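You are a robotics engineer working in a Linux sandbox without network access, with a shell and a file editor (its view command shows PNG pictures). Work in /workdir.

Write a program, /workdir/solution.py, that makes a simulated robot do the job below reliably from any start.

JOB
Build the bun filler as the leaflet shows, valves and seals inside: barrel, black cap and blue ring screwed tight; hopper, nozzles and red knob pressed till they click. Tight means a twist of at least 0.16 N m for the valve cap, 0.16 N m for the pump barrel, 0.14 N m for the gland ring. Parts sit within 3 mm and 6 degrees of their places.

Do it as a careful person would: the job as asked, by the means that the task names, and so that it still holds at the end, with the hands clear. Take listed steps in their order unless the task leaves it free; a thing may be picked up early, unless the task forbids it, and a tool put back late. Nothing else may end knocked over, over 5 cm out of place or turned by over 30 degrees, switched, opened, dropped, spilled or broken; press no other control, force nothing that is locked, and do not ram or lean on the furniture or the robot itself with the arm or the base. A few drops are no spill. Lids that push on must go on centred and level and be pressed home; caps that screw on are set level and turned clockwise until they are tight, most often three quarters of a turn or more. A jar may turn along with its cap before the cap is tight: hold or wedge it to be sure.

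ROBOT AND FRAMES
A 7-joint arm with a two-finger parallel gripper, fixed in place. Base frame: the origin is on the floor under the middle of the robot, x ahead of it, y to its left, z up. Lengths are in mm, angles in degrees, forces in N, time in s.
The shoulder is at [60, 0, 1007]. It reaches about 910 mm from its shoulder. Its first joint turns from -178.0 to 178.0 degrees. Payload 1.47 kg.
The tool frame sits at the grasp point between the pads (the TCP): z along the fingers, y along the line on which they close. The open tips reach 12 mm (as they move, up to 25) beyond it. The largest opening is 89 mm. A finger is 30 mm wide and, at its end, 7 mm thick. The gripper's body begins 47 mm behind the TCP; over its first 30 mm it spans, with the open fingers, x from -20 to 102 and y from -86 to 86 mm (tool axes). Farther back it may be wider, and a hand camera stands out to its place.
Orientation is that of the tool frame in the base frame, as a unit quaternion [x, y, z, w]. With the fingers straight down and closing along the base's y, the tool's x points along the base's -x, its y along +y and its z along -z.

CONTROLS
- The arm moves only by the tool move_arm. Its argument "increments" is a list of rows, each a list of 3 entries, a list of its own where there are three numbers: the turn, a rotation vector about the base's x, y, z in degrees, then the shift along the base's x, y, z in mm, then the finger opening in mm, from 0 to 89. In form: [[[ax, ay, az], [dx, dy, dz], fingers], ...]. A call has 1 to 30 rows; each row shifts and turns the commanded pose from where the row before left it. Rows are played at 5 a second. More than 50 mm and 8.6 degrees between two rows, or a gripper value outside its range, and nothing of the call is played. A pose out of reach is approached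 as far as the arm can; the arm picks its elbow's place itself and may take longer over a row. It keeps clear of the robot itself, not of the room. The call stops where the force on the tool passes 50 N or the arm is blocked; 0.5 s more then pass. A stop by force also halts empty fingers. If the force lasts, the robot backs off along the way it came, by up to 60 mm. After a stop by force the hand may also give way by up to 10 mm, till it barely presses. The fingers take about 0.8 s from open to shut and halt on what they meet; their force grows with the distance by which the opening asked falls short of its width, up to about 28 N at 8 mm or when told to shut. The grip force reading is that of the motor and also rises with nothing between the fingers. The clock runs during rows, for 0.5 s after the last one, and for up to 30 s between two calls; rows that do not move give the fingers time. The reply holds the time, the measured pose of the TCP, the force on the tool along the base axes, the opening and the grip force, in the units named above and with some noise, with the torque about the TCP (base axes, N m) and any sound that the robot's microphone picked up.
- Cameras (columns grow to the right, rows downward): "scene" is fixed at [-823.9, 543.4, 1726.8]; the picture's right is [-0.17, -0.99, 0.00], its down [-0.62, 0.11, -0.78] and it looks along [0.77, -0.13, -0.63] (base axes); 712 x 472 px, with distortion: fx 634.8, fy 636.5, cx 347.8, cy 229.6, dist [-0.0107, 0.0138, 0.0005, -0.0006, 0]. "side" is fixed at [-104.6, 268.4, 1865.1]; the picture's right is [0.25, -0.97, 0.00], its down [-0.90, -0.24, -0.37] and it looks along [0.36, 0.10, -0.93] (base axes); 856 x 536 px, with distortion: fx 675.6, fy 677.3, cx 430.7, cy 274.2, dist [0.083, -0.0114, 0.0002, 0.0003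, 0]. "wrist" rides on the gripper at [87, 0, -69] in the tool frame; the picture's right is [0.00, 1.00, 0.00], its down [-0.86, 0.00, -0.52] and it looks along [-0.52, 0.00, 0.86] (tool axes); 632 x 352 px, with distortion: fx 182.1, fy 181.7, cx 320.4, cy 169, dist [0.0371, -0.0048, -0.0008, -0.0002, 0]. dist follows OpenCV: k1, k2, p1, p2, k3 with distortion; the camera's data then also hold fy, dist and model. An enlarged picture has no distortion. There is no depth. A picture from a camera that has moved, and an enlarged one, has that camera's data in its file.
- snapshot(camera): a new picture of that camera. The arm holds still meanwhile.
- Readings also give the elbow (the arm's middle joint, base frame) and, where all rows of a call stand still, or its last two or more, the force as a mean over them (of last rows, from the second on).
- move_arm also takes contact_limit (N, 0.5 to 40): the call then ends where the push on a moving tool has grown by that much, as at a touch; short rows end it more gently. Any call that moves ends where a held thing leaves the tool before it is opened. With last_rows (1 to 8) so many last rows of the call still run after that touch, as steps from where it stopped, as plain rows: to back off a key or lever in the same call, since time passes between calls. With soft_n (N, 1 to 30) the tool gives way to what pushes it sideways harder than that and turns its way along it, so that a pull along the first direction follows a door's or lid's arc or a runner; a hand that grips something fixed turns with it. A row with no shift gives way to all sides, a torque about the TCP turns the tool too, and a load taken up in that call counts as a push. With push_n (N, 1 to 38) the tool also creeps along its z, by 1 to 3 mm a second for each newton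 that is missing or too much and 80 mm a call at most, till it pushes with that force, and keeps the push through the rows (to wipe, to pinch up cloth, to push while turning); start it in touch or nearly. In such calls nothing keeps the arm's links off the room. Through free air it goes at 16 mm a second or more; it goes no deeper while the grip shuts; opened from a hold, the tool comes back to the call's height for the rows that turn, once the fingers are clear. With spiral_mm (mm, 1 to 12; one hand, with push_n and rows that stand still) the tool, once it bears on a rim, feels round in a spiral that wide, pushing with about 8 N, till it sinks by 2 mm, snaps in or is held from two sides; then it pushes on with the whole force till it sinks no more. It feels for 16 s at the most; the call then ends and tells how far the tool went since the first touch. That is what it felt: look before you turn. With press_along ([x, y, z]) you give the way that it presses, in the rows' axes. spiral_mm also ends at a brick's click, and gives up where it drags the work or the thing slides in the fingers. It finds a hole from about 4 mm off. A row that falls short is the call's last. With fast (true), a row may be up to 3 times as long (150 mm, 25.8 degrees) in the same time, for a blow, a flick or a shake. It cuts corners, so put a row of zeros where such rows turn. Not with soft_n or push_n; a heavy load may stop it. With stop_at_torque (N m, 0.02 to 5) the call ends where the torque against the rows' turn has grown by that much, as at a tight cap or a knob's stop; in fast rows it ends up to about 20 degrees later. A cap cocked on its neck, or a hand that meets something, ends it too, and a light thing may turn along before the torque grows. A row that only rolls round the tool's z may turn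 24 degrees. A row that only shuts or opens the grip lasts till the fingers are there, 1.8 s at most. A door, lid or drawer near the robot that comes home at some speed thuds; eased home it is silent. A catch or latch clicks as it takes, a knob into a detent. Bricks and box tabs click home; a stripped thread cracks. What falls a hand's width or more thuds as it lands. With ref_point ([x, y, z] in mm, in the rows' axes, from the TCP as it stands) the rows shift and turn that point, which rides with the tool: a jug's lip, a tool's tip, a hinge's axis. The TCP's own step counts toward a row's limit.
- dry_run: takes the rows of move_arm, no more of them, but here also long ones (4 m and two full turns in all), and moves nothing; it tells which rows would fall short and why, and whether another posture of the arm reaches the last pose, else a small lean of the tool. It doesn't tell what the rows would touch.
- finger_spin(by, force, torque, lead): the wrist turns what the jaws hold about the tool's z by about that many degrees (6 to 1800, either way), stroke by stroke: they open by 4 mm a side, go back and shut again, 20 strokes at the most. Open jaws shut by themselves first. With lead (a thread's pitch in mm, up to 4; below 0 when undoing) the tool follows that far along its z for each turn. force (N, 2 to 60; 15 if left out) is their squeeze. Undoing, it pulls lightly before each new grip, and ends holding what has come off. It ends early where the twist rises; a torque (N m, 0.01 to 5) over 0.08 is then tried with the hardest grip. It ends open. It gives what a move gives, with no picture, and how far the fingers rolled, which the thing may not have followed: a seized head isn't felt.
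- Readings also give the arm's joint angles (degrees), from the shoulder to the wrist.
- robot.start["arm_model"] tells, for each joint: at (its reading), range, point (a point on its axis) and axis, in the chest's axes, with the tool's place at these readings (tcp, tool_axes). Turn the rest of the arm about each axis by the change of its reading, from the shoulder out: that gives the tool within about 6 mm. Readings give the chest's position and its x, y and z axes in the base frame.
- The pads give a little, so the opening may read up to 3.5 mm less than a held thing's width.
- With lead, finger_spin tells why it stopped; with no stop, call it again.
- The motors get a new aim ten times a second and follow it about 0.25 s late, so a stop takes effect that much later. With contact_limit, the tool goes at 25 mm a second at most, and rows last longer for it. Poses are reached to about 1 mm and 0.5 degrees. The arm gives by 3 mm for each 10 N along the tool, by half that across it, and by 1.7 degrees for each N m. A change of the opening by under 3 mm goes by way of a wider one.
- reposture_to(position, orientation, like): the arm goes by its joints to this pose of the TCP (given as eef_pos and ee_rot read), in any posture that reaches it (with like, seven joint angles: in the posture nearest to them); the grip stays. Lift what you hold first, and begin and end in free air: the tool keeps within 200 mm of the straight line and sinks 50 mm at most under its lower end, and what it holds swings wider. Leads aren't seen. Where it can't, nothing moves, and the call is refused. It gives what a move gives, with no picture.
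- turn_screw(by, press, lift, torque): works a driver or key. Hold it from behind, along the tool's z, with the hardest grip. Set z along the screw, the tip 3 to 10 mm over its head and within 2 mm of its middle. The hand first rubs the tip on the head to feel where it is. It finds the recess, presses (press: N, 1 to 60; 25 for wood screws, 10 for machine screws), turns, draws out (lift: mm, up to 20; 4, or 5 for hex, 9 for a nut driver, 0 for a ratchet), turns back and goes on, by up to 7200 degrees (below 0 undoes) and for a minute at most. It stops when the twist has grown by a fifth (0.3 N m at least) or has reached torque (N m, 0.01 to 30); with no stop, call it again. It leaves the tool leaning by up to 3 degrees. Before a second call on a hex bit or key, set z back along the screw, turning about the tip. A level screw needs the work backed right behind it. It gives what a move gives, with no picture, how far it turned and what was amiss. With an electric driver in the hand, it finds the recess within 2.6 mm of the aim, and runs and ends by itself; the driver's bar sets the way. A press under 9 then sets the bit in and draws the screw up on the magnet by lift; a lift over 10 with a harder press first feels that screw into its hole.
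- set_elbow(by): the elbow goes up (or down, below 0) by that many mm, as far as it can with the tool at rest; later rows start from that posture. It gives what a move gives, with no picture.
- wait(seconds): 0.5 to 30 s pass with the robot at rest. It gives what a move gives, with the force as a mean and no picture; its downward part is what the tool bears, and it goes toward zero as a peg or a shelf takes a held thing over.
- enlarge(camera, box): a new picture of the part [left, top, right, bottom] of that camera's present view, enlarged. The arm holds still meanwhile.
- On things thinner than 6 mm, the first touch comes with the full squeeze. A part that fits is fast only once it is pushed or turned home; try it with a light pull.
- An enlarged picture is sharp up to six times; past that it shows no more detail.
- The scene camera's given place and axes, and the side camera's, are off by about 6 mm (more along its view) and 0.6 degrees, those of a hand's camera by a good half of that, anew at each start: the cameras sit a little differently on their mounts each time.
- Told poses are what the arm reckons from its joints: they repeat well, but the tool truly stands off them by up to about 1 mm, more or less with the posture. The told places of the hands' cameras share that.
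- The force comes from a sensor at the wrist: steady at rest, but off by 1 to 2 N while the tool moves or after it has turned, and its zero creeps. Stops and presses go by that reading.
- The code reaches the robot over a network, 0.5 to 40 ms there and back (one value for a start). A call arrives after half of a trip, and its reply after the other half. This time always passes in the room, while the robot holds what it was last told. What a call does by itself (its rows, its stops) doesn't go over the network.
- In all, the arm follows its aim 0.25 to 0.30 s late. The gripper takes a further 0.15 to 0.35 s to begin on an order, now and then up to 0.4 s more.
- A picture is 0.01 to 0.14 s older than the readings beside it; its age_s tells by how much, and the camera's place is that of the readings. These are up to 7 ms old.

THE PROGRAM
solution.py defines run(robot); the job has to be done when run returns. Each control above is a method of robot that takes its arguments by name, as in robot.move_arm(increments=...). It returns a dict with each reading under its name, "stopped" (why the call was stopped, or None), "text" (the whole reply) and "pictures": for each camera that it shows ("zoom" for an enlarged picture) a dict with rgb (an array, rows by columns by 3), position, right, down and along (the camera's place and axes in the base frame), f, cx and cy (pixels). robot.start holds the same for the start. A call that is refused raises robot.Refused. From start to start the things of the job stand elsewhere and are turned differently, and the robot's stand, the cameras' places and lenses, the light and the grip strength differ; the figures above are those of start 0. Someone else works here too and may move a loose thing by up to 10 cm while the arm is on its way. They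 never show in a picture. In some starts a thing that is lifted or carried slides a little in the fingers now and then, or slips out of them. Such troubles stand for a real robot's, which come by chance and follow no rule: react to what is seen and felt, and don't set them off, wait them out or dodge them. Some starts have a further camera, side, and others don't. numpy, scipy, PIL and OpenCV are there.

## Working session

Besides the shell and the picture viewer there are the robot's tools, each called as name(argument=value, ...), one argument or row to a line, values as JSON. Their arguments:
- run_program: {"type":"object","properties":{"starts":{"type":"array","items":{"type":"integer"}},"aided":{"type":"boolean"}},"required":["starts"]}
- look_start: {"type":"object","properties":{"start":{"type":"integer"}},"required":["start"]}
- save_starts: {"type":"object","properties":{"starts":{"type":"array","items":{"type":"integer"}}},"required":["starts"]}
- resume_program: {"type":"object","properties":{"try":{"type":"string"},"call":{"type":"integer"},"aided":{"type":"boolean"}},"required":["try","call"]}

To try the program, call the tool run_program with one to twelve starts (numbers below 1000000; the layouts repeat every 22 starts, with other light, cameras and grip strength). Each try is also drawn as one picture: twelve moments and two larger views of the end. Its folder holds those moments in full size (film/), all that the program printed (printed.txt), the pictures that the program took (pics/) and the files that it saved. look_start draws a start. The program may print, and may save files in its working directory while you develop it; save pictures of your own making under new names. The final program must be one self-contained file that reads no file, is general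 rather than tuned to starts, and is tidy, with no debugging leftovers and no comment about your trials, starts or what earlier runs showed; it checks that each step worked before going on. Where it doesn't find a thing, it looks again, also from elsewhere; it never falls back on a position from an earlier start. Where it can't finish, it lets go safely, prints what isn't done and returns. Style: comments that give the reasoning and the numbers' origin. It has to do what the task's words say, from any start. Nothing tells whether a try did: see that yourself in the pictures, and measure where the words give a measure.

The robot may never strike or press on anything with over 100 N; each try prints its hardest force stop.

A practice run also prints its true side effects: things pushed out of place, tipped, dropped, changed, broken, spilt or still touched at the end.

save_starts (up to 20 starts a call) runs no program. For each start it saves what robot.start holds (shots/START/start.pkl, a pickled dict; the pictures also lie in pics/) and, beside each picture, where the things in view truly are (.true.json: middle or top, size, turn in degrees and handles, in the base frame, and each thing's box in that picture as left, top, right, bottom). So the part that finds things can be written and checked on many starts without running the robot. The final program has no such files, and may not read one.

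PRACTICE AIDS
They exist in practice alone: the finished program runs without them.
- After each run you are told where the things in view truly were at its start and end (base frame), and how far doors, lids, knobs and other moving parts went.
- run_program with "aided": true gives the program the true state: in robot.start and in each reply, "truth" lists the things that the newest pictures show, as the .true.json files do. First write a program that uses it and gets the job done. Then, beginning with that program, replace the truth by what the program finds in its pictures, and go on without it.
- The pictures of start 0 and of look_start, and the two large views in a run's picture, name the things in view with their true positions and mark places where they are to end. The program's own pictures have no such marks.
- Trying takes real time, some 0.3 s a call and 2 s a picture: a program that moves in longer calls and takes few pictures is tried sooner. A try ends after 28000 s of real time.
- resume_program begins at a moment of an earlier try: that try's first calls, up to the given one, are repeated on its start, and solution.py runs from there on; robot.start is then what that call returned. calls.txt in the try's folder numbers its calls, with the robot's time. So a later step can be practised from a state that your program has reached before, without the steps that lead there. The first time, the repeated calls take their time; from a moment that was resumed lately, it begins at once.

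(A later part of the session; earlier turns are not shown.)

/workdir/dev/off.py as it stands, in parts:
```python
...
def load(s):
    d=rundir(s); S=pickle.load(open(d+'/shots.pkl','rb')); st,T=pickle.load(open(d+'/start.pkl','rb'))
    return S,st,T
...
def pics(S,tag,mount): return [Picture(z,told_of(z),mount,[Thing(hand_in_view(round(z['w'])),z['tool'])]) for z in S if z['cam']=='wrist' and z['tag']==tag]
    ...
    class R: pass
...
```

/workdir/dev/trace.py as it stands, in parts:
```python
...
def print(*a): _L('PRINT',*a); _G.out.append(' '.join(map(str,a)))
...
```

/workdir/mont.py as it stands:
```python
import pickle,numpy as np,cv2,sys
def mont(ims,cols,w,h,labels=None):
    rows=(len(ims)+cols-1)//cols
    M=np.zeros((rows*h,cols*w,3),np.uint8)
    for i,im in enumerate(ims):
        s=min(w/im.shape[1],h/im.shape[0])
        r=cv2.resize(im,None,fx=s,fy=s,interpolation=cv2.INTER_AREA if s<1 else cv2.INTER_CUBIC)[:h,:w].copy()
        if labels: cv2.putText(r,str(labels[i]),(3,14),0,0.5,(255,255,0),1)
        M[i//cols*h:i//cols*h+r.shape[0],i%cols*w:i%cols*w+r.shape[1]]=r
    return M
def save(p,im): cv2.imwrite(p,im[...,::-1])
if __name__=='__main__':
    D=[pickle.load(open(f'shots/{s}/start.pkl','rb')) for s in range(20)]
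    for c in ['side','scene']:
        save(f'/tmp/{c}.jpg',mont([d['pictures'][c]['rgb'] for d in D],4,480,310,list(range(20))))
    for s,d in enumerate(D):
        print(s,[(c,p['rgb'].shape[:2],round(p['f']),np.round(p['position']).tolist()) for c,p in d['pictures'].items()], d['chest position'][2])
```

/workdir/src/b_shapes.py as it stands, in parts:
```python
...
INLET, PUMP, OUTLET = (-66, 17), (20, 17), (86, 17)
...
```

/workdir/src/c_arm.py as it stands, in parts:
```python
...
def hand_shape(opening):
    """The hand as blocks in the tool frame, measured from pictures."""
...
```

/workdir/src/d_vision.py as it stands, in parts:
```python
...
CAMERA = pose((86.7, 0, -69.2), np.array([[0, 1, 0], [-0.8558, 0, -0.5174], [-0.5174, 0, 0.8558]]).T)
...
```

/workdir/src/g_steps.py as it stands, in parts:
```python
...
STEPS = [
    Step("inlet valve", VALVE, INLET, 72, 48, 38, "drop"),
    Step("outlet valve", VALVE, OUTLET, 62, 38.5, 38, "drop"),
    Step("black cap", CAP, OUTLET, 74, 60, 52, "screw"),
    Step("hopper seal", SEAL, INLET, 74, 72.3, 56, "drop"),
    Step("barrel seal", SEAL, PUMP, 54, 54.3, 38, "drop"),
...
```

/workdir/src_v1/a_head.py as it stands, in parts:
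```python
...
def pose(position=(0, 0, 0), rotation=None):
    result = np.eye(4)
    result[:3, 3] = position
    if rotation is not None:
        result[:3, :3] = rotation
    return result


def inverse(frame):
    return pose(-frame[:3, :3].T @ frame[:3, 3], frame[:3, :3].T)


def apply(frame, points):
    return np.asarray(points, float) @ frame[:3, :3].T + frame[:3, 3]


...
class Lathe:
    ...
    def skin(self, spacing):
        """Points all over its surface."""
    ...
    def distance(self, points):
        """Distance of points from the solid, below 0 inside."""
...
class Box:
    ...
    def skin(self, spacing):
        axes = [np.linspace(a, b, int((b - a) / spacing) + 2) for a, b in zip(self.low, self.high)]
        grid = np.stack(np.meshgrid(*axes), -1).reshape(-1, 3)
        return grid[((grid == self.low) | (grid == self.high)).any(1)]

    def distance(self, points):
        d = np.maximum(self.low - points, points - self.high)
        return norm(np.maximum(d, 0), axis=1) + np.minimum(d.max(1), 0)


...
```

```bash
cd /workdir && grep -n "==== STEP" runs/016_start4/log.txt | tail -3; ./L 016_start4 640 707 | head -90
```

```text
572: 547  829.8 ==== STEP 9 hopper
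627: 599  878.0 ==== STEP 10 lid
681: 650  924.1 ==== STEP 11 first nozzle
640 m 1 [398.3,561.8,948.3] F [0.0,0.6,1.0] w 25.9 24.7
640  > press True
641 m 2 [398.4,561.9,947.2] F [0.3,0.5,-0.5] w 41.9 0.0
642 m 7 [397.5,561.3,992.5] F [0.3,0.5,-0.4] w 41.9 0.0
644 m 6 [269.2,549.6,1081.5] F [-0.1,0.6,1.0] w 41.9 0.1
648 m 7 [450.2,440.9,1081.8] F [0.3,0.7,0.9] w 41.9 0.0
650   fit#183 inspect base pics [153,154,155,156] score 0.67 moved [-0.1,-0.3,0.0] foot [438.0,505.5,740.9] tilt 0.0 ERR [0.6,-1.1,58.0] true tilt 0
650   fit#184 inspect lid pics [153,155] score 0.70 moved [-0.6,-0.5,0.8] foot [398.2,560.9,905.7] tilt 0.1 ERR [0.8,-0.7,1.8] true tilt 0
650   fit#185 inspect lid pics [153,155] score 0.70 moved [-0.6,-0.5,0.8] foot [398.2,560.9,905.7] tilt 0.1 ERR [0.8,-0.7,1.8] true tilt 0
650   fit#186 inspect lid pics [153,155] score 0.70 moved [-0.6,-0.5,-1.8] foot [398.2,560.9,905.7] tilt 0.1 ERR [0.8,-0.7,1.8] true tilt 0
650   fit#187 inspect lid pics [153,155] score 0.70 moved [-0.6,-0.5,-4.5] foot [398.2,560.9,905.8] tilt 0.1 ERR [0.8,-0.7,1.9] true tilt 0
650   fit#188 inspect lid pics [153,155] score 0.70 moved [-0.6,-0.6,-7.1] foot [398.2,560.9,905.8] tilt 0.1 ERR [0.8,-0.7,1.9] true tilt 0
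650   DONE 10 [0.6,0.8,0.1]
650 ==== STEP 11 first nozzle
652 m 7 [476.3,311.4,954.1] F [0.3,0.5,-1.4] w 41.9 0.0
656 m 7 [317.9,451.9,954.4] F [0.4,0.4,-1.5] w 41.9 0.0
658   fit#189 inspect nozzle pics [157,159] score 0.45 moved [-0.5,0.1,0.4] foot [392.0,375.9,740.1] tilt 0.4 ERR [0.4,-0.7,0.7] true tilt 0
658   fit#190 inspect nozzle pics [157,159] score 0.12 moved [-0.6,-0.3,-0.7] foot [383.9,375.1,812.2] tilt 168.0 ERR [0.2,-1.0,-0.4] true tilt 0
658   fit#191 inspect nozzle pics [157,159] score 0.38 moved [-8.6,0.3,-0.6] foot [390.9,376.0,740.5] tilt 4.1 ERR [2.2,-0.4,1.0] true tilt 0
658   fit#192 inspect nozzle pics [157,159] score 0.45 moved [-9.4,0.1,0.5] foot [392.0,375.9,740.2] tilt 0.3 ERR [0.4,-0.7,0.8] true tilt 0
658   fit#193 inspect nozzle pics [157,159] score 0.45 moved [-5.4,-8.5,-0.8] foot [392.0,376.0,740.2] tilt 0.3 ERR [0.4,-0.6,0.8] true tilt 0
658   fit#194 inspect nozzle pics [157,159] score 0.45 moved [-4.9,-7.7,0.5] foot [392.0,376.0,740.2] tilt 0.3 ERR [0.4,-0.6,0.8] true tilt 0
658   fit#195 inspect nozzle pics [157,159] score 0.45 moved [4.5,-8.5,-0.8] foot [392.0,375.9,740.2] tilt 0.4 ERR [0.4,-0.7,0.8] true tilt 0
658   fit#196 inspect nozzle pics [157,159] score 0.45 moved [4.0,-7.7,0.4] foot [392.0,375.9,740.1] tilt 0.4 ERR [0.4,-0.7,0.7] true tilt 0
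658   fit#197 inspect nozzle pics [157,159] score 0.45 moved [9.4,0.1,-0.7] foot [392.0,375.9,740.1] tilt 0.4 ERR [0.4,-0.7,0.7] true tilt 0
658   fit#198 inspect nozzle pics [157,159] score 0.45 moved [8.5,0.1,0.5] foot [392.0,375.9,740.1] tilt 0.4 ERR [0.4,-0.7,0.7] true tilt 0
658   fit#199 inspect nozzle pics [157,159] score 0.45 moved [4.5,8.6,-0.7] foot [392.0,375.9,740.1] tilt 0.4 ERR [0.4,-0.7,0.7] true tilt 0
658   fit#200 inspect nozzle pics [157,159] score 0.45 moved [4.0,7.8,0.4] foot [392.0,375.9,740.1] tilt 0.4 ERR [0.4,-0.7,0.7] true tilt 0
658   fit#201 inspect nozzle pics [157,159] score 0.45 moved [-5.4,8.6,-0.8] foot [392.0,375.9,740.2] tilt 0.3 ERR [0.4,-0.7,0.8] true tilt 0
658   fit#202 inspect nozzle pics [157,159] score 0.45 moved [-5.0,7.8,0.4] foot [392.0,375.9,740.1] tilt 0.4 ERR [0.4,-0.7,0.7] true tilt 0
658  > to_seat p0 g[0.0,0.0,46.9] c0.0 take [49.0,501.0,787.0,0.0,-0.0,-0.0] o29 c0.0 put [50.0,593.0,825.0,-150.0,0.0,0.0] o29 c2.3 cpu 7.2
660 m 5 [391.1,376.2,911.7] F [-0.3,0.9,-0.5] w 28.8 0.1
661 m 19 cont=6 [391.4,376.4,832.1] F [0.4,-0.3,0.1] w 28.8 0.0
662   fit#203 take nozzle pics [161] score 0.43 moved [0.2,-0.9,-0.0] foot [392.2,375.1,740.1] tilt 0.4 ERR [0.6,-1.5,0.7] true tilt 0
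663 m 12 cont=6 [392.1,374.9,787.4] F [-0.2,0.2,-0.2] w 28.8 0.1
664 m 1 [392.3,375.2,786.7] F [0.0,0.3,-0.1] w 28.8 0.1
665 m 2 [392.4,375.2,786.7] F [0.2,0.4,-0.2] w 12.8 21.8
666 m 6 cont=10 [392.6,375.4,811.7] F [0.0,-0.4,-0.1] w 12.8 21.5
668 m 24 [439.7,455.2,937.4] F [0.6,-0.5,0.8] w 12.8 22.2
669   fit#204 check_hold nozzle pics [162] score 0.65 moved [-0.4,0.8,0.1] foot [439.9,455.8,890.7] tilt 1.1 ERR [0.2,0.9,0.3] true tilt 0
669  > check_hold in hand [-0.5,0.1,-0.5] axis [-0.8,0.6,0.0]
670   fit#205 hover base pics [163] score 0.53 moved [-0.3,1.2,0.0] foot [437.8,506.7,740.9] tilt 0.0 ERR [0.4,0.1,64.0] true tilt 0
671 m 22 cont=6 [439.5,454.6,843.7] F [-0.2,-0.6,-0.3] w 12.8 22.1
672   fit#206 check_hold nozzle pics [164] score 0.62 moved [-0.1,0.3,-0.3] foot [439.5,456.0,796.8] tilt 0.5 ERR [-0.2,0.7,0.4] true tilt 1
672  > check_hold in hand [-0.6,0.2,-0.2] axis [-1.1,0.7,0.0]
672   fit#207 line_up base pics [164] score 0.42 moved [-0.1,-0.3,0.0] foot [437.7,506.4,740.9] tilt 0.0 ERR [0.3,-0.2,64.0] true tilt 0
673 m 4 cont=6 [441.1,457.0,842.1] F [-0.2,-0.1,4.4] w 12.8 22.0
674 m 1 [441.0,456.2,842.0] F [0.4,0.9,5.4] w 12.8 21.8
675 m 1 [441.1,456.4,841.8] F [0.5,0.7,7.2] w 12.8 21.9
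676 m 1 [441.0,456.4,841.6] F [1.6,2.3,9.6] w 12.8 22.1
676  > lower short 17.0 off [0.8,1.8]
676 PRINT The first nozzle stopped 17 mm short.
677 m 1 [441.0,456.0,841.8] F [0.3,2.1,7.0] w 12.8 21.8
678 m 1 [441.1,456.0,841.8] F [0.5,2.0,7.1] w 12.8 22.6
679 m 1 [440.6,455.8,842.0] F [0.8,2.6,5.9] w 12.8 21.8
680 m 1 [440.7,456.0,841.9] F [0.1,0.7,6.7] w 12.8 22.3
681 m 2 [440.5,455.5,842.1] F [-0.5,1.1,4.6] w 12.8 22.4
682 m 3 cont=6 [440.0,454.2,842.8] F [0.7,2.1,3.4] w 12.8 21.6
683   fit#208 check_hold nozzle pics [165] score 0.62 moved [0.0,0.4,-0.3] foot [439.6,455.5,795.5] tilt 0.5 ERR [0.2,1.2,0.1] true tilt 1
683  > check_hold in hand [-0.8,0.3,0.1] axis [-1.4,0.6,0.0]
683   fit#209 line_up base pics [165] score 0.42 moved [-0.2,-0.5,0.0] foot [437.5,505.9,740.9] tilt 0.0 ERR [0.1,-0.7,64.0] true tilt 0
684 m 3 cont=6 [440.3,455.0,841.9] F [1.2,2.4,6.4] w 12.8 22.5
685 m 1 [440.7,455.2,841.6] F [1.4,4.0,7.2] w 12.8 22.3
686 m 1 [440.9,455.4,841.2] F [0.1,1.3,10.4] w 12.8 22.2
687 m 1 [441.0,455.0,841.1] F [2.3,6.3,10.4] w 12.8 22.2
688 m 1 [440.9,455.4,840.7] F [3.1,6.2,11.8] w 12.8 22.5
688  > lower short 15.8 off [1.0,1.7]
689 m 5 push=8 spir=4 [438.9,450.8,841.5] F [4.7,1.4,7.3] w 12.8 22.2 !! the tool went since the first touch: [-1.6,-4.5,0.7]
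690 m 1 [439.3,451.3,841.1] F [4.0,1.5,7.8] w 12.8 22.6
691 m 1 [439.9,451.8,840.9] F [2.3,-0.4,11.7] w 12.8 22.2
691  > lower short 16.0 off [1.0,1.0]
691 PRINT The first nozzle stopped 16 mm short.
692 m 1 [439.6,451.3,841.2] F [3.8,1.0,8.3] w 12.8 22.3
693 m 1 [439.6,451.2,841.2] F [4.1,2.4,8.4] w 12.8 22.0
694 m 1 [439.3,451.0,841.4] F [2.4,0.2,8.5] w 12.8 21.4
695 m 1 [439.6,450.8,841.3] F [2.9,2.4,7.5] w 12.8 22.3
696 m 2 [438.5,450.1,841.7] F [2.8,1.3,5.2] w 12.8 21.7
697 m 4 cont=6 [439.1,451.4,842.3] F [0.6,-1.9,3.5] w 12.8 21.8
698   fit#210 check_hold nozzle pics [166] score 0.63 moved [0.0,0.2,-0.2] foot [439.0,453.3,795.0] tilt 0.5 ERR [0.7,1.1,-0.3] true tilt 1
698  > check_hold in hand [-0.7,0.3,0.2] axis [-1.9,0.6,0.0]
698   fit#211 line_up base pics [166] score 0.42 moved [0.4,0.2,0.0] foot [437.8,506.1,740.9] tilt 0.0 ERR [0.4,-0.5,64.0] true tilt 0
699 m 4 cont=6 [440.7,454.0,841.1] F [0.2,-2.7,5.6] w 12.8 22.1
700 m 1 [440.6,454.1,841.0] F [0.3,-2.2,7.0] w 12.8 21.8
701 m 1 [440.8,454.5,840.4] F [0.5,-2.9,9.2] w 12.8 21.3
702 m 1 [441.4,455.3,839.9] F [-0.8,-3.9,12.2] w 12.8 21.9
702  > lower short 14.9 off [1.2,1.7]
703 m 5 push=8 spir=4 [442.5,450.2,841.4] F [-3.6,-6.4,9.7] w 12.8 22.2 !! the tool went since the first touch: [1.2,-4.9,1.5]
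703  > lower short 16.4 off [0.0,0.0]
703 PRINT The first nozzle stopped 16 mm short.
704 m 1 [442.1,449.7,841.7] F [-2.0,-4.2,7.2] w 12.8 21.5
```

```bash
cd /workdir && for r in 1 3 4 11; do echo "## $r"; awk '/STEP 11/{f=1} f' runs/016_start$r/log.txt | grep -E "to_seat|PRINT|> lower|DONE|STEP|> press" | cut -c1-190 | head -24; done; ls runs/016_start4 runs/016_start4/film; cat dev/off.py
```

```text
## 1
 685  997.1 ==== STEP 11 first nozzle
 693 1002.5  > to_seat p0 g[0.0, 0.0, 46.9] c0.0 take [23.0, 697.0, 795.0, 0.0, -0.0, -0.0] o29 c0.0 put [55.0, 578.0, 824.0, 10.0, 0.0, 0.0] o29 c0.8 cpu 3.9
 712 1034.3  > lower short 17.9 off [0.4, 0.6] cpu 0.0
 712 1034.3 PRINT The first nozzle stopped 18 mm short.
 720 1041.1  > lower short 17.6 off [0.6, 0.5] cpu 0.0
 724 1060.3  > lower short 17.8 off [-0.4, -0.4] cpu 0.0
 724 1060.3 PRINT The first nozzle stopped 18 mm short.
 730 1065.6 PRINT At the first nozzle: the arm stopped on its way (stopped in row 4: the force on the tool changed by as much as was asked; the commanded pose now lies on the row's line, as 
 742 1083.8  > lower short 1.7 off [0.0, 0.0] cpu 0.0
 752 1091.2  > to_seat p0 g[0.0, 0.0, 46.9] c0.0 take [15.0, 602.0, 795.0, 0.0, -1.0, 0.0] o29 c0.0 put [55.0, 576.0, 824.0, 10.0, 0.0, 0.0] o29 c0.8 cpu 3.5
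 769 1122.6 PRINT At the first nozzle: the arm stopped on its way (stopped in row 4: the force on the tool changed by as much as was asked; the commanded pose now lies on the row's line, as 
 782 1141.5  > lower short 1.9 off [0.2, -0.1] cpu 0.0
 792 1149.3  > to_seat p0 g[0.0, 0.0, 46.9] c0.0 take [15.0, 602.0, 795.0, 0.0, -1.0, -0.0] o29 c0.0 put [55.0, 577.0, 824.0, 10.0, 0.0, 0.0] o29 c0.8 cpu 3.6
 810 1181.5  > lower short 17.1 off [0.3, 1.0] cpu 0.0
 810 1181.5 PRINT The first nozzle stopped 17 mm short.
 817 1187.5  > lower short 16.8 off [0.9, 1.1] cpu 0.0
 820 1205.8  > lower short 17.2 off [-0.8, 0.3] cpu 0.0
 820 1205.8 PRINT The first nozzle stopped 17 mm short.
 829 1213.8 PRINT At the first nozzle: the arm stopped on its way (stopped in row 3: the force on the tool changed by as much as was asked; the commanded pose now lies on the row's line, as 
 841 1231.6  > lower short 2.0 off [0.4, 0.0] cpu 0.0
 851 1239.3  > to_seat p0 g[0.0, 0.0, 46.9] c0.0 take [15.0, 602.0, 795.0, 0.0, -0.0, -0.0] o29 c0.0 put [55.0, 576.0, 824.0, 10.0, 0.0, 0.0] o29 c0.8 cpu 3.6
 870 1272.2  > lower short 16.7 off [0.8, 0.6] cpu 0.0
 870 1272.2 PRINT The first nozzle stopped 17 mm short.
 878 1279.0  > lower short 16.7 off [0.2, 0.8] cpu 0.0
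## 3
 682  957.0 ==== STEP 11 first nozzle
 690  963.5  > to_seat p0 g[0.0, 0.0, 46.9] c0.0 take [36.0, 703.0, 795.0, -0.0, 0.0, 0.0] o29 c0.0 put [56.0, 632.0, 825.0, -170.0, 0.0, 0.0] o29 c4.3 cpu 7.2
 707 1001.5  > lower short 14.5 off [0.8, 1.5] cpu 0.0
 707 1001.5 PRINT The first nozzle stopped 14 mm short.
 717 1009.8  > lower short 13.8 off [0.1, 0.3] cpu 0.0
 718 1026.8  > lower short 11.8 off [0.0, 0.0] cpu 0.0
 718 1026.8 PRINT The first nozzle stopped 12 mm short.
 729 1036.1  > lower short 12.9 off [0.1, 0.6] cpu 0.0
 730 1053.1  > lower short 11.3 off [0.0, 0.0] cpu 0.0
 730 1053.1 PRINT The first nozzle stopped 11 mm short.
 736 1058.2 PRINT At the first nozzle: the first nozzle doesn't go in.
 747 1076.1  > lower short 2.0 off [-0.2, 0.2] cpu 0.0
 757 1083.6  > to_seat p0 g[0.0, 0.0, 46.9] c0.0 take [39.0, 641.0, 795.0, 0.0, -0.0, 0.0] o29 c0.0 put [56.0, 632.0, 825.0, -170.0, 0.0, 0.0] o29 c4.3 cpu 7.3
 777 1123.2  > lower short 15.0 off [0.4, 1.5] cpu 0.0
 777 1123.2 PRINT The first nozzle stopped 15 mm short.
 786 1130.5  > lower short 14.1 off [0.7, 1.1] cpu 0.0
 787 1142.7  > lower short 13.7 off [0.0, 0.0] cpu 0.0
 787 1142.7 PRINT The first nozzle stopped 14 mm short.
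 799 1152.9  > lower short 13.2 off [0.6, 1.0] cpu 0.0
 800 1169.6  > lower short 9.9 off [0.0, 0.0] cpu 0.0
 800 1169.6 PRINT The first nozzle stopped 10 mm short.
 806 1174.9 PRINT At the first nozzle: the first nozzle doesn't go in.
 818 1193.8  > lower short 1.9 off [0.3, 0.1] cpu 0.0
 828 1200.9  > to_seat p-12 g[0.8, 0.0, 49.7] c1.3 take [39.0, 643.0, 799.0, 0.0, -0.0, 12.0] o29 c0.0 put [56.0, 632.0, 827.0, -150.0, 6.0, -10.0] o29 c1.6 cpu 28.8
## 4
 650  924.1 ==== STEP 11 first nozzle
 658  929.2  > to_seat p0 g[0.0, 0.0, 46.9] c0.0 take [49.0, 501.0, 787.0, 0.0, -0.0, -0.0] o29 c0.0 put [50.0, 593.0, 825.0, -150.0, 0.0, 0.0] o29 c2.3 cpu 7.2
 676  966.8  > lower short 17.0 off [0.8, 1.8] cpu 0.0
 676  966.8 PRINT The first nozzle stopped 17 mm short.
 688  976.2  > lower short 15.8 off [1.0, 1.7] cpu 0.0
 691  994.4  > lower short 16.0 off [1.0, 1.0] cpu 0.0
 691  994.4 PRINT The first nozzle stopped 16 mm short.
 702 1003.4  > lower short 14.9 off [1.2, 1.7] cpu 0.0
 703 1020.1  > lower short 16.4 off [0.0, 0.0] cpu 0.0
 703 1020.1 PRINT The first nozzle stopped 16 mm short.
 707 1023.3 PRINT At the first nozzle: the first nozzle doesn't go in.
 717 1040.5  > lower short 2.6 off [0.1, -0.0] cpu 0.0
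 727 1047.6  > to_seat p0 g[0.0, 0.0, 46.9] c0.0 take [50.0, 470.0, 788.0, 0.0, -0.0, -0.0] o29 c0.0 put [50.0, 593.0, 825.0, -150.0, 0.0, 0.0] o29 c2.3 cpu 6.6
 743 1082.5  > lower short 16.7 off [0.9, 1.6] cpu 0.0
 743 1082.5 PRINT The first nozzle stopped 17 mm short.
 752 1089.7  > lower short 15.4 off [0.9, 1.5] cpu 0.0
 754 1107.1  > lower short 15.1 off [0.5, 0.4] cpu 0.0
 754 1107.1 PRINT The first nozzle stopped 15 mm short.
 766 1117.2  > lower short 15.2 off [1.0, 1.5] cpu 0.0
 768 1134.7  > lower short 14.6 off [0.1, 0.6] cpu 0.0
 768 1134.7 PRINT The first nozzle stopped 15 mm short.
 773 1138.8 PRINT At the first nozzle: the first nozzle doesn't go in.
 783 1156.8  > lower short 2.7 off [-0.2, 0.3] cpu 0.0
 793 1163.9  > to_seat p0 g[0.0, 0.0, 46.9] c0.0 take [50.0, 470.0, 788.0, 0.0, -0.0, -0.0] o29 c0.0 put [50.0, 593.0, 825.0, -150.0, 0.0, 0.0] o29 c2.3 cpu 6.6
## 11
 713 1047.2 ==== STEP 11 first nozzle
 721 1053.2  > to_seat p0 g[0.0, 0.0, 46.9] c0.0 take [20.0, 585.0, 794.0, 0.0, -0.0, -0.0] o29 c0.0 put [40.0, 482.0, 824.0, -150.0, 0.0, 0.0] o29 c2.3 cpu 7.4
 737 1089.9  > lower short 15.3 off [0.7, 1.1] cpu 0.0
 737 1089.9 PRINT The first nozzle stopped 15 mm short.
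 745 1097.0  > lower short 14.6 off [0.6, 0.6] cpu 0.0
 746 1113.8  > lower short 11.7 off [0.0, 0.0] cpu 0.0
 746 1113.8 PRINT The first nozzle stopped 12 mm short.
 756 1123.1  > lower short 13.8 off [0.9, 0.6] cpu 0.0
 757 1139.8  > lower short 11.6 off [0.0, 0.0] cpu 0.0
 757 1139.8 PRINT The first nozzle stopped 12 mm short.
 763 1145.2 PRINT At the first nozzle: the first nozzle doesn't go in.
 775 1163.3  > lower short 1.2 off [-0.1, -0.2] cpu 0.0
 785 1170.9  > to_seat p0 g[0.0, 0.0, 46.9] c0.0 take [7.0, 646.0, 794.0, -0.0, 0.0, 0.0] o29 c0.0 put [39.0, 482.0, 824.0, -150.0, 0.0, 0.0] o29 c2.3 cpu 6.9
 801 1205.2  > lower short 15.3 off [1.4, 1.0] cpu 0.0
 801 1205.2 PRINT The first nozzle stopped 15 mm short.
 809 1212.4  > lower short 14.7 off [1.1, 0.9] cpu 0.0
 810 1229.2  > lower short 13.8 off [0.0, 0.0] cpu 0.0
 810 1229.2 PRINT The first nozzle stopped 14 mm short.
 818 1236.3  > lower short 13.5 off [0.8, 0.1] cpu 0.0
 820 1250.0  > lower short 2.8 off [0.3, 0.3] cpu 0.0
 820 1250.0 PRINT The first nozzle stopped 3 mm short.
 823 1253.5 PRINT At the first nozzle: the first nozzle doesn't go in.
 835 1272.5  > lower short 0.7 off [0.2, 0.3] cpu 0.0
 845 1280.7  > to_seat p0 g[0.0, 0.0, 46.9] c0.0 take [7.0, 645.0, 794.0, -0.0, 0.0, 0.0] o29 c0.0 put [39.0, 482.0, 824.0, -150.0, 0.0, 0.0] o29 c2.3 cpu 6.6
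runs/016_start4:
calls.txt
film
film.png
log.txt
pics
pics.pkl
printed.txt
solution.py
states.pkl

runs/016_start4/film:
00_0s.png
01_34s.png
02_117s.png
03_168s.png
04_235s.png
05_407s.png
06_556s.png
07_819s.png
08_1134s.png
09_1411s.png
10_1654s.png
11_1854s.png
"""offline harness: exec the sources, load collected runs"""
import glob,pickle,sys,time,os
os.environ.setdefault('OMP_NUM_THREADS','1'); os.environ.setdefault('OPENBLAS_NUM_THREADS','1')
sys.path.insert(0,'/workdir')
from mont import mont,save
for _f in sorted(glob.glob('/workdir/src/*.py')): exec(compile(open(_f).read(),_f,'exec'))
NAMES={'bun filler base':BASE,'poppet valve':VALVE,'sealing ring':SEAL,'pump piston':PISTON,'hopper lid':LID,'filling nozzle':NOZZLE,'valve cap':CAP,'pump barrel':BARREL,'gland ring':GLAND,'plunger knob':KNOB,'custard hopper':HOPPER}
def rundir(s): return sorted(glob.glob(f'/workdir/runs/0[01][089]_start{s}'))[-1]
def load(s):
    d=rundir(s); S=pickle.load(open(d+'/shots.pkl','rb')); st,T=pickle.load(open(d+'/start.pkl','rb'))
    return S,st,T
def told_of(z): return pose(z['position'],Rotation.from_matrix(np.c_[z['right'],z['down'],z['along']]).as_matrix())
def pics(S,tag,mount): return [Picture(z,told_of(z),mount,[Thing(hand_in_view(round(z['w'])),z['tool'])]) for z in S if z['cam']=='wrist' and z['tag']==tag]
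def draw(p,things,scale=1,others=(),col=(0,255,0)):
    im=cv2.resize(p.rgb.clip(0,255).astype(np.uint8),None,fx=scale,fy=scale,interpolation=cv2.INTER_CUBIC)
    for t in things:
        if p.project(t.middle)[1]<20: continue
        pts,px,_=p.outline(t,5/scale); ok=p.sees(apply(t.frame,pts),[o for o in others if o is not t])
        for u,v in (px[ok]+.5)*scale-.5: im[int(round(v)),int(round(u))]=col
    return im
KINDS={k.name:k for k in list(PARTS)+[BASE,LEAFLET,FITTINGS_BOARD,PARTS_BOARD]}
_k=BASE
for _i,_s in enumerate(STEPS): KINDS[f'base{_i+1}']=_k=_k.plus(_s.kind,_s.port,_s.seat)
def load_room(s):
    tab,th=pickle.load(open(f'/workdir/dev/room{s}.pkl','rb')); room=Room(); room.table=tab
    th=[Thing(KINDS[n],f) for n,f in th]; room.base=th[0]; room.furniture=th[1:4]; room.loose=th[4:]
    for t in room.loose:
        a=angle_between(t.axis,UP)
        if a<5 or a>170: t.frame=pose([*t.middle[:2],room.ground(t.middle[None])[0]+7*(t.kind is SEAL)])
        else:
            p=apply(t.frame,t.kind.skin); t.frame=shifted(t.frame,max(0,740-p[:,2].min())*UP)
    class R: pass
    r=R(); r.start=pickle.load(open(rundir(s)+'/start.pkl','rb'))[0]
    return room,Arm(r),r
def topdown(room,extra=()):
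    im=np.full((560,600,3),255,np.uint8); P=lambda p:(((np.asarray(p)[...,:2]+[200,250])/2*[1,-1]+[0,559]).astype(int))
    cv2.polylines(im,[cv2.convexHull(P(room.table))],True,(200,150,100))
    for r in (400,715): cv2.circle(im,tuple(P(SHOULDER)),r//2,(200,200,200))
    C={'blue':(0,0,255),'red':(255,0,0),'dark':(0,0,0),'steel':(0,150,150),'grey':(190,190,190),'pale':(220,200,120)}
    for t in room.things:
        q=P(apply(t.frame,t.kind.skin)); q=q[(q>=0).all(1)&(q<[600,560]).all(1)]; im[q[:,1],q[:,0]]=C[t.kind.colour]
        if t.kind in PARTS and t.axis[2]<.99: cv2.arrowedLine(im,tuple(P(t.middle)),tuple(P(t.middle+80*unit(t.axis*[1,1,0]))),(255,0,255))
    for e in extra:
        q=P(e); q=q[(q>=0).all(1)&(q<[600,560]).all(1)]; im[q[:,1],q[:,0]]=(0,200,0)
    return im
```

```bash
cd /workdir && cat > /tmp/t1.py <<'E'
exec(open('/workdir/dev/off.py').read())
import re as _re
for r in (1,3,4,11):
    d=f'/workdir/runs/016_start{r}'; ST,F=pickle.load(open(d+'/states.pkl','rb'))
    P=[]; f=open(d+'/pics.pkl','rb')
    while True:
        try: P.append(pickle.load(f)['told'])
        except Exception: break
    base=ST[11]['base']; on=False; last=None; n=0
    print('##',r)
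    for l in open(d+'/log.txt'):
        if 'STEP 11' in l: on=True
        if not on: continue
        m=_re.search(r'line_up base pics \[(\d+)\]',l)
        if m: R=(P[int(m[1])]@inverse(CAMERA))[:3,:3]
        m=_re.search(r'(\[[-\d., ]+\]) F (\[[-\d., ]+\])',l)
        if m: last=(eval(m[1]),eval(m[2]))
        m=_re.search(r'lower short ([\d.]+)',l)
        if m and float(m[1])>8 and n<5:
            n+=1
            T=pose(last[0],R); out=[]
            for st in STEPS[7:11]:
                p=apply(inverse(T)@base@pose((*st.port,st.seat)),st.kind.solids[0].skin(1))
                D=np.array([b.distance(p) for b in hand_shape(13)]); k=np.unravel_index(D.argmin(),D.shape)
                if D[k]<16: out.append(f'{st.name} d{D[k]:.1f} box{k[0]} at {p[k[1]].round(0)}')
            ax=apply(inverse(T)@base,[*PUMP,185])
            print(m[1],'Ft',(R.T@last[1]).round(1),'knobtop',ax.round(1),out)
E
python /tmp/t1.py
```

```text
## 1
17.9 Ft [ -1.    0.  -11.5] knobtop [-53.4 -17.6 -82.4] ['blue ring d12.1 box10 at [-33. -18. -37.]', 'red knob d6.7 box11 at [-38. -18. -77.]', 'lid d15.5 box11 at [-44.  52. -71.]']
17.6 Ft [ -2.2   1.  -16.6] knobtop [-53.3 -17.8 -82.4] ['blue ring d11.9 box10 at [-32. -18. -38.]', 'red knob d6.6 box11 at [-38. -18. -77.]', 'lid d15.4 box11 at [-44.  52. -71.]']
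17.8 Ft [ -4.1  -0.8 -15.1] knobtop [-54.7 -14.5 -82.2] ['blue ring d13.0 box10 at [-34. -15. -37.]', 'red knob d7.9 box11 at [-39. -14. -76.]']
17.1 Ft [ -0.3   0.3 -10.2] knobtop [-54.8 -16.6 -81.7] ['blue ring d13.0 box10 at [-33. -17. -37.]', 'red knob d8.2 box11 at [-39. -17. -76.]']
16.8 Ft [ -0.6   0.1 -13.2] knobtop [-53.9 -17.2 -82.3] ['blue ring d12.4 box10 at [-33. -18. -37.]', 'red knob d7.2 box11 at [-38. -17. -77.]']
## 3
14.5 Ft [-2.3 -1.2 -7.9] knobtop [-54.1 -22.  -84.5] ['blue ring d10.2 box10 at [-32. -22. -40.]', 'red knob d6.3 box11 at [-38. -22. -78.]']
13.8 Ft [-0.4  0.1 -4.2] knobtop [-57.6 -22.4 -83.6] ['blue ring d12.5 box10 at [-34. -22. -38.]', 'red knob d9.7 box11 at [-41. -23. -78.]']
11.8 Ft [ 8.6  1.5 -8.7] knobtop [-55.1 -25.  -85.7] ['blue ring d9.3 box10 at [-31. -25. -40.]', 'red knob d7.0 box11 at [-39. -25. -80.]']
12.9 Ft [ 0.4  0.2 -4. ] knobtop [-58.9 -23.  -83.3] ['blue ring d13.1 box10 at [-35. -23. -38.]', 'red knob d10.9 box11 at [-43. -23. -78.]']
11.3 Ft [ 0.7  0.3 -7. ] knobtop [-59.7 -26.3 -84.8] ['blue ring d12.8 box10 at [-35. -26. -40.]', 'red knob d11.5 box11 at [-43. -26. -79.]']
## 4
17.0 Ft [-2.7 -1.1 -9.6] knobtop [-53.5 -14.2 -83.6] ['blue ring d10.8 box10 at [-32. -14. -39.]', 'red knob d6.1 box11 at [-38. -15. -77.]', 'hopper d14.1 box11 at [-42.  53. -70.]', 'lid d12.0 box11 at [-41.  53. -72.]']
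15.8 Ft [ -6.8  -1.9 -11.7] knobtop [-54.9 -13.5 -84.4] ['blue ring d11.1 box10 at [-33. -14. -39.]', 'red knob d7.1 box11 at [-39. -13. -78.]', 'hopper d14.6 box11 at [-43.  53. -71.]', 'lid d12.5 box11 at [-42.  53. -72.]']
16.0 Ft [ -0.2  -2.2 -11.7] knobtop [-58.6 -13.9 -84.2] ['blue ring d14.0 box10 at [-36. -14. -38.]', 'red knob d10.8 box11 at [-43. -14. -78.]', 'lid d15.7 box11 at [-46.  53. -72.]']
14.9 Ft [  3.7   0.2 -12.3] knobtop [-55.4 -12.8 -84.9] ['blue ring d10.9 box10 at [-33. -14. -40.]', 'red knob d7.5 box11 at [-39. -12. -79.]', 'hopper d14.7 box11 at [-44.  54. -71.]', 'lid d12.6 box11 at [-42.  53. -73.]']
16.4 Ft [ 6.7  2.5 -9.8] knobtop [-60.2 -10.9 -83.3] ['blue ring d15.5 box10 at [-37. -11. -37.]', 'red knob d12.5 box11 at [-44. -11. -77.]']
## 11
15.3 Ft [-0.7  1.2 -7.8] knobtop [-56.5 -16.8 -83.1] ['blue ring d12.9 box10 at [-34. -16. -38.]', 'red knob d9.0 box11 at [-40. -17. -77.]', 'lid d15.2 box11 at [-45.  53. -72.]']
14.6 Ft [ 0.9  0.2 -6. ] knobtop [-57.7 -16.4 -83.3] ['blue ring d13.5 box10 at [-35. -17. -38.]', 'red knob d10.0 box11 at [-42. -17. -77.]']
11.7 Ft [ 4.5  1.1 -8.1] knobtop [-60.5 -20.9 -86.2] ['blue ring d14.1 box10 at [-37. -21. -40.]', 'red knob d12.4 box11 at [-44. -21. -80.]']
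13.8 Ft [ 0.3  0.2 -4.5] knobtop [-59.7 -15.7 -83. ] ['blue ring d14.5 box10 at [-36. -16. -38.]', 'red knob d11.9 box11 at [-44. -16. -77.]']
11.6 Ft [ 2.  -0.2 -7. ] knobtop [-61.7 -19.8 -85.1] ['blue ring d14.9 box10 at [-38. -20. -40.]', 'red knob d13.6 box11 at [-46. -20. -79.]']
```

View /workdir/runs/016_start4/film/08_1134s.png

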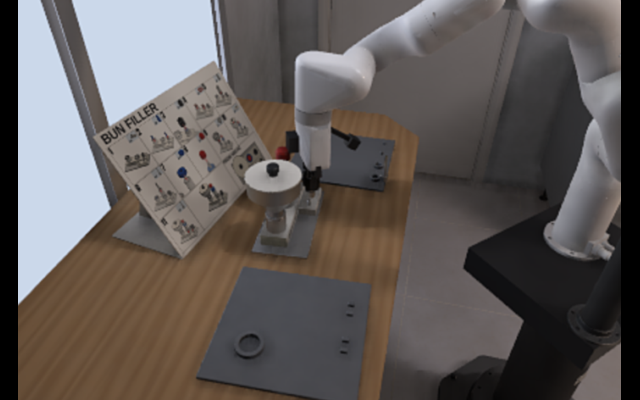

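```bash
cd /workdir && cat dev/hand.py | head -40; cat dev/exp_head.py; python - <<'E'
import cv2,glob,numpy as np
ims=[]
for f in ['runs/016_start4/film/08_1134s.png']+sorted(glob.glob('runs/016_start1/film/*'))[8:10]:
    im=cv2.imread(f); print(im.shape); ims.append(im)
im=ims[0][40:250,230:400]; cv2.imwrite('/tmp/m.jpg',cv2.resize(im,None,fx=4,fy=4,interpolation=cv2.INTER_CUBIC))
E
```

```text
from geo import *
S=load('005'); out=[]
for i,p in enumerate(S[:3]):
    T=pose(p.z['p'],p.z['R']); k=2.4
    a,b=np.meshgrid(np.arange(-130,130,1/k),np.arange(-300,40,1/k))
    P=np.stack([0*a,a,b] if i<2 else [a,0*a,b],-1).reshape(-1,3)
    im=cv2.remap(p.rgb,p.px(apply(inverse(p.told)@T,P)).reshape(*a.shape,2).astype(np.float32),None,cv2.INTER_CUBIC)
    im=(255*(im/255.)**.7).astype(np.uint8)
    for g in range(-120,130,20): im[::3,int((g+130)*k)]=(255,0,0); cv2.putText(im,str(g),(int((g+130)*k),12),0,.35,(255,255,0))
    for g in range(-280,40,20): im[int((g+300)*k),::3]=(255,0,0); cv2.putText(im,str(g),(0,int((g+300)*k)),0,.35,(255,255,0))
    out.append(im)
save('/tmp/m.jpg',np.hstack(out))
import numpy as np
class X:
    def __init__(s,robot,w,names): s.b=robot; s.w=w; s.r=robot.wait(seconds=.5); s.names=names; robot.snapshot(camera='scene')
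    def T(s): return [(*map(int,t['centre']),t.get('tilt'),int(t['yaw'])) for n in s.names for t in s.r.get('truth',[]) if t['name']==n]
    def m(s,d=(0,0,0),n=1,rot=(0,0,0),q=False,**k):
        s.r=r=s.b.move_arm(increments=[[list(map(float,rot)),list(map(float,d)),s.w]]*n,**k); ev=[l[:50] for l in r['text'].split('\n') if 'heard' in l or 'stopped' in l]
        if ev or not q: print(r['eef_pos'],r['contact_force'],r['ft_torque'][2],*ev,*s.T())
        return r
    def go(s,p,step=40):
        d=np.array(p)-s.r['eef_pos']; n=int(np.linalg.norm(d)/step)+1; s.m(d/n,n,q=True)
    def z(s,z,step=10): s.go([*s.r['eef_pos'][:2],z],step)
    def grip(s,w): s.w=w; s.m(n=2,q=True)
(400, 640, 3)
(400, 640, 3)
(400, 640, 3)
```

View /tmp/m.jpg

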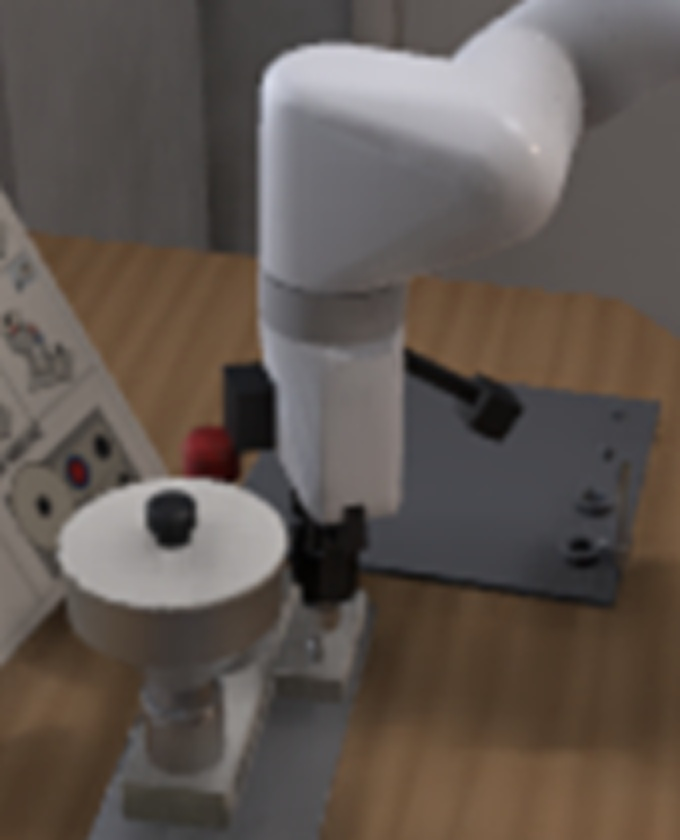

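```bash
cd /workdir/dev && python hand.py && python -c "
import cv2; im=cv2.imread('/tmp/m.jpg'); print(im.shape); cv2.imwrite('/tmp/m.jpg',cv2.resize(im,None,fx=.75,fy=.75,interpolation=cv2.INTER_AREA))"; cat ../runs/005_start2/solution.py | tail -30; cat basic.py
```

```text
(816, 1872, 3)
        z=dict(r['pictures']['zoom']); z.update(tag=tag,cam=cam,p=s.p,R=s.R,w=s.last['gripper_width'],truth=r.get('truth'),text=r['text'],keys=list(r))
        s.shots.append(z); return z
    def dump(s): pickle.dump(s.shots,open('shots.pkl','wb'))
def run(robot):
    h=H(robot)
    def st(tag): r=h.last; print(tag,r['time_s'],r['eef_pos'],r['ee_rot'],r['contact_force'],r['gripper_width'],r['stopped'])
    p=np.array([470,170,1080.]); h.go(p,down(20))
    e=robot.start['pictures']['scene']['position']; v=unit(e-p); z=unit(np.array([0,0,-1.])+v*v[2])
    for x in (v,np.cross(v,z)):
        R=np.c_[x,np.cross(z,x),z]; h.go(p+z*100,R)
        for w in ((89,12) if x is v else (12,)):
            h.grip(w); h.grip(w); h.zoom(p-z*30,175,'scene',tag='hand')
    for w in (5,12,33,44,70):
        h.grip(w); h.grip(w); h.zoom(h.p+h.R[:,2]*15,45,tag='fing'); st('grip')
    p=np.array([380,260,900.]); R=down(40); h.go(p,R); st('go')
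    for i in range(2): h.last=robot.wait(seconds=.5); st('wait')
    for i in range(2): h.rows([([0,0,0],[0,0,0],70)]); st('zero')
    for i in range(4): h.rows([([0,0,0],[.3,0,0],70)]); st('+.3')
    for i in range(3): h.go(p,R); st('corr')
    for w in (0,44,89):
        h.go([380,260,780],R,w); h.grip(w); h.go([380,260,770 if w<80 else 758],R,w)
        h.rows([([0,0,0],[0,0,-.5],w)]*30,contact_limit=3); st('touch')
        h.rows([([0,0,0],[0,0,0],w)]*2); st('zero')
        h.rows([([0,0,0],[0,0,-1],w)]*3); st('-3')
        h.rows([([0,0,0],[0,0,0],w)]*2); st('zero')
    print(h.last['text'])
    h.go([380,260,950],R)
    h.last=robot.reposture_to(position=[380,260,950],orientation=list(Rot.from_matrix(down(210)).as_quat())); st('rep'); print(h.last['joint angles'],h.last['elbow'])
    for i in range(3): h.go(h.p+[0,0,-10]); print(h.last['joint angles'],h.last['elbow'])
    h.dump()
import time, pickle, os
import numpy as np, cv2
from scipy.spatial.transform import Rotation as Rot
CAM_P=np.array([87.,0,-69]); CAM_R=np.array([[0,1,0],[-.856,0,-.517],[-.517,0,.856]]).T
def unit(v): v=np.asarray(v,float); return v/np.linalg.norm(v)
def down(head,tilt=0):
    """tool x (camera side) toward azimuth head; tilt>0 lifts the camera side"""
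    a=np.radians(head); x=np.array([np.cos(a),np.sin(a),0]); z=np.array([0,0,-1.]); R=np.c_[x,np.cross(z,x),z]
    return R@Rot.from_rotvec([0,np.radians(tilt),0]).as_matrix()
class H:
    def __init__(s,robot):
        s.r=robot; s.last=robot.start; s.w=robot.start['gripper_width']; s.shots=[]; s.sync()
    def sync(s): s.cp=s.p; s.cR=s.R
    @property
    def p(s): return np.array(s.last['eef_pos'])
    @property
    def R(s): return Rot.from_quat(s.last['ee_rot']).as_matrix()
    def rows(s,rows,**k):
        s.last=s.r.move_arm(increments=[[list(map(float,a)),list(map(float,b)),float(c)] for a,b,c in rows],**k); return s.last
    def go(s,p,R=None,w=None,step=45,**k):
        if w is not None: s.w=w
        R=s.R if R is None else R
        d=np.asarray(p)-s.p; rv=Rot.from_matrix(R@s.R.T).as_rotvec(degrees=True)
        n=int(max(1,np.ceil(np.linalg.norm(d)/step),np.ceil(np.linalg.norm(rv)/8.4)))
        m=n
        while m>0:
            r=s.rows([(rv/n,d/n,s.w)]*min(m,30),**k); m-=30
            if r['stopped']: break
        return r
    def grip(s,w):
        s.w=w; return s.rows([([0,0,0],[0,0,0],w)]*2)
    def zoom(s,P,rad,cam='wrist',tag=''):
        c=s.r.start['pictures'][cam] if cam in s.r.start.get('pictures',{}) else dict(f=182.1,cx=320.4,cy=169,rgb=np.zeros((352,632)))
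        if cam=='wrist': q=(s.R@CAM_R).T@(np.asarray(P)-s.p-s.R@CAM_P)
        else: q=np.array([c['right'],c['down'],c['along']])@(np.asarray(P)-c['position'])
        u=c['f']*q[0]/q[2]+c['cx']; v=c['f']*q[1]/q[2]+c['cy']; hh,ww=c['rgb'].shape[:2]
        h=min(max(c['f']*rad/q[2],hh/12),hh/2); w=h*ww/hh
        u=np.clip(u,w,ww-w); v=np.clip(v,h,hh-h)
        r=s.r.enlarge(camera=cam,box=[float(u-w),float(v-h),float(u+w),float(v+h)])
        z=dict(r['pictures']['zoom']); z.update(tag=tag,cam=cam,p=s.p,R=s.R,w=s.last['gripper_width'],truth=r.get('truth'),text=r['text'],keys=list(r))
        s.shots.append(z); return z
    def dump(s): pickle.dump(s.shots,open('shots.pkl','wb'))
```

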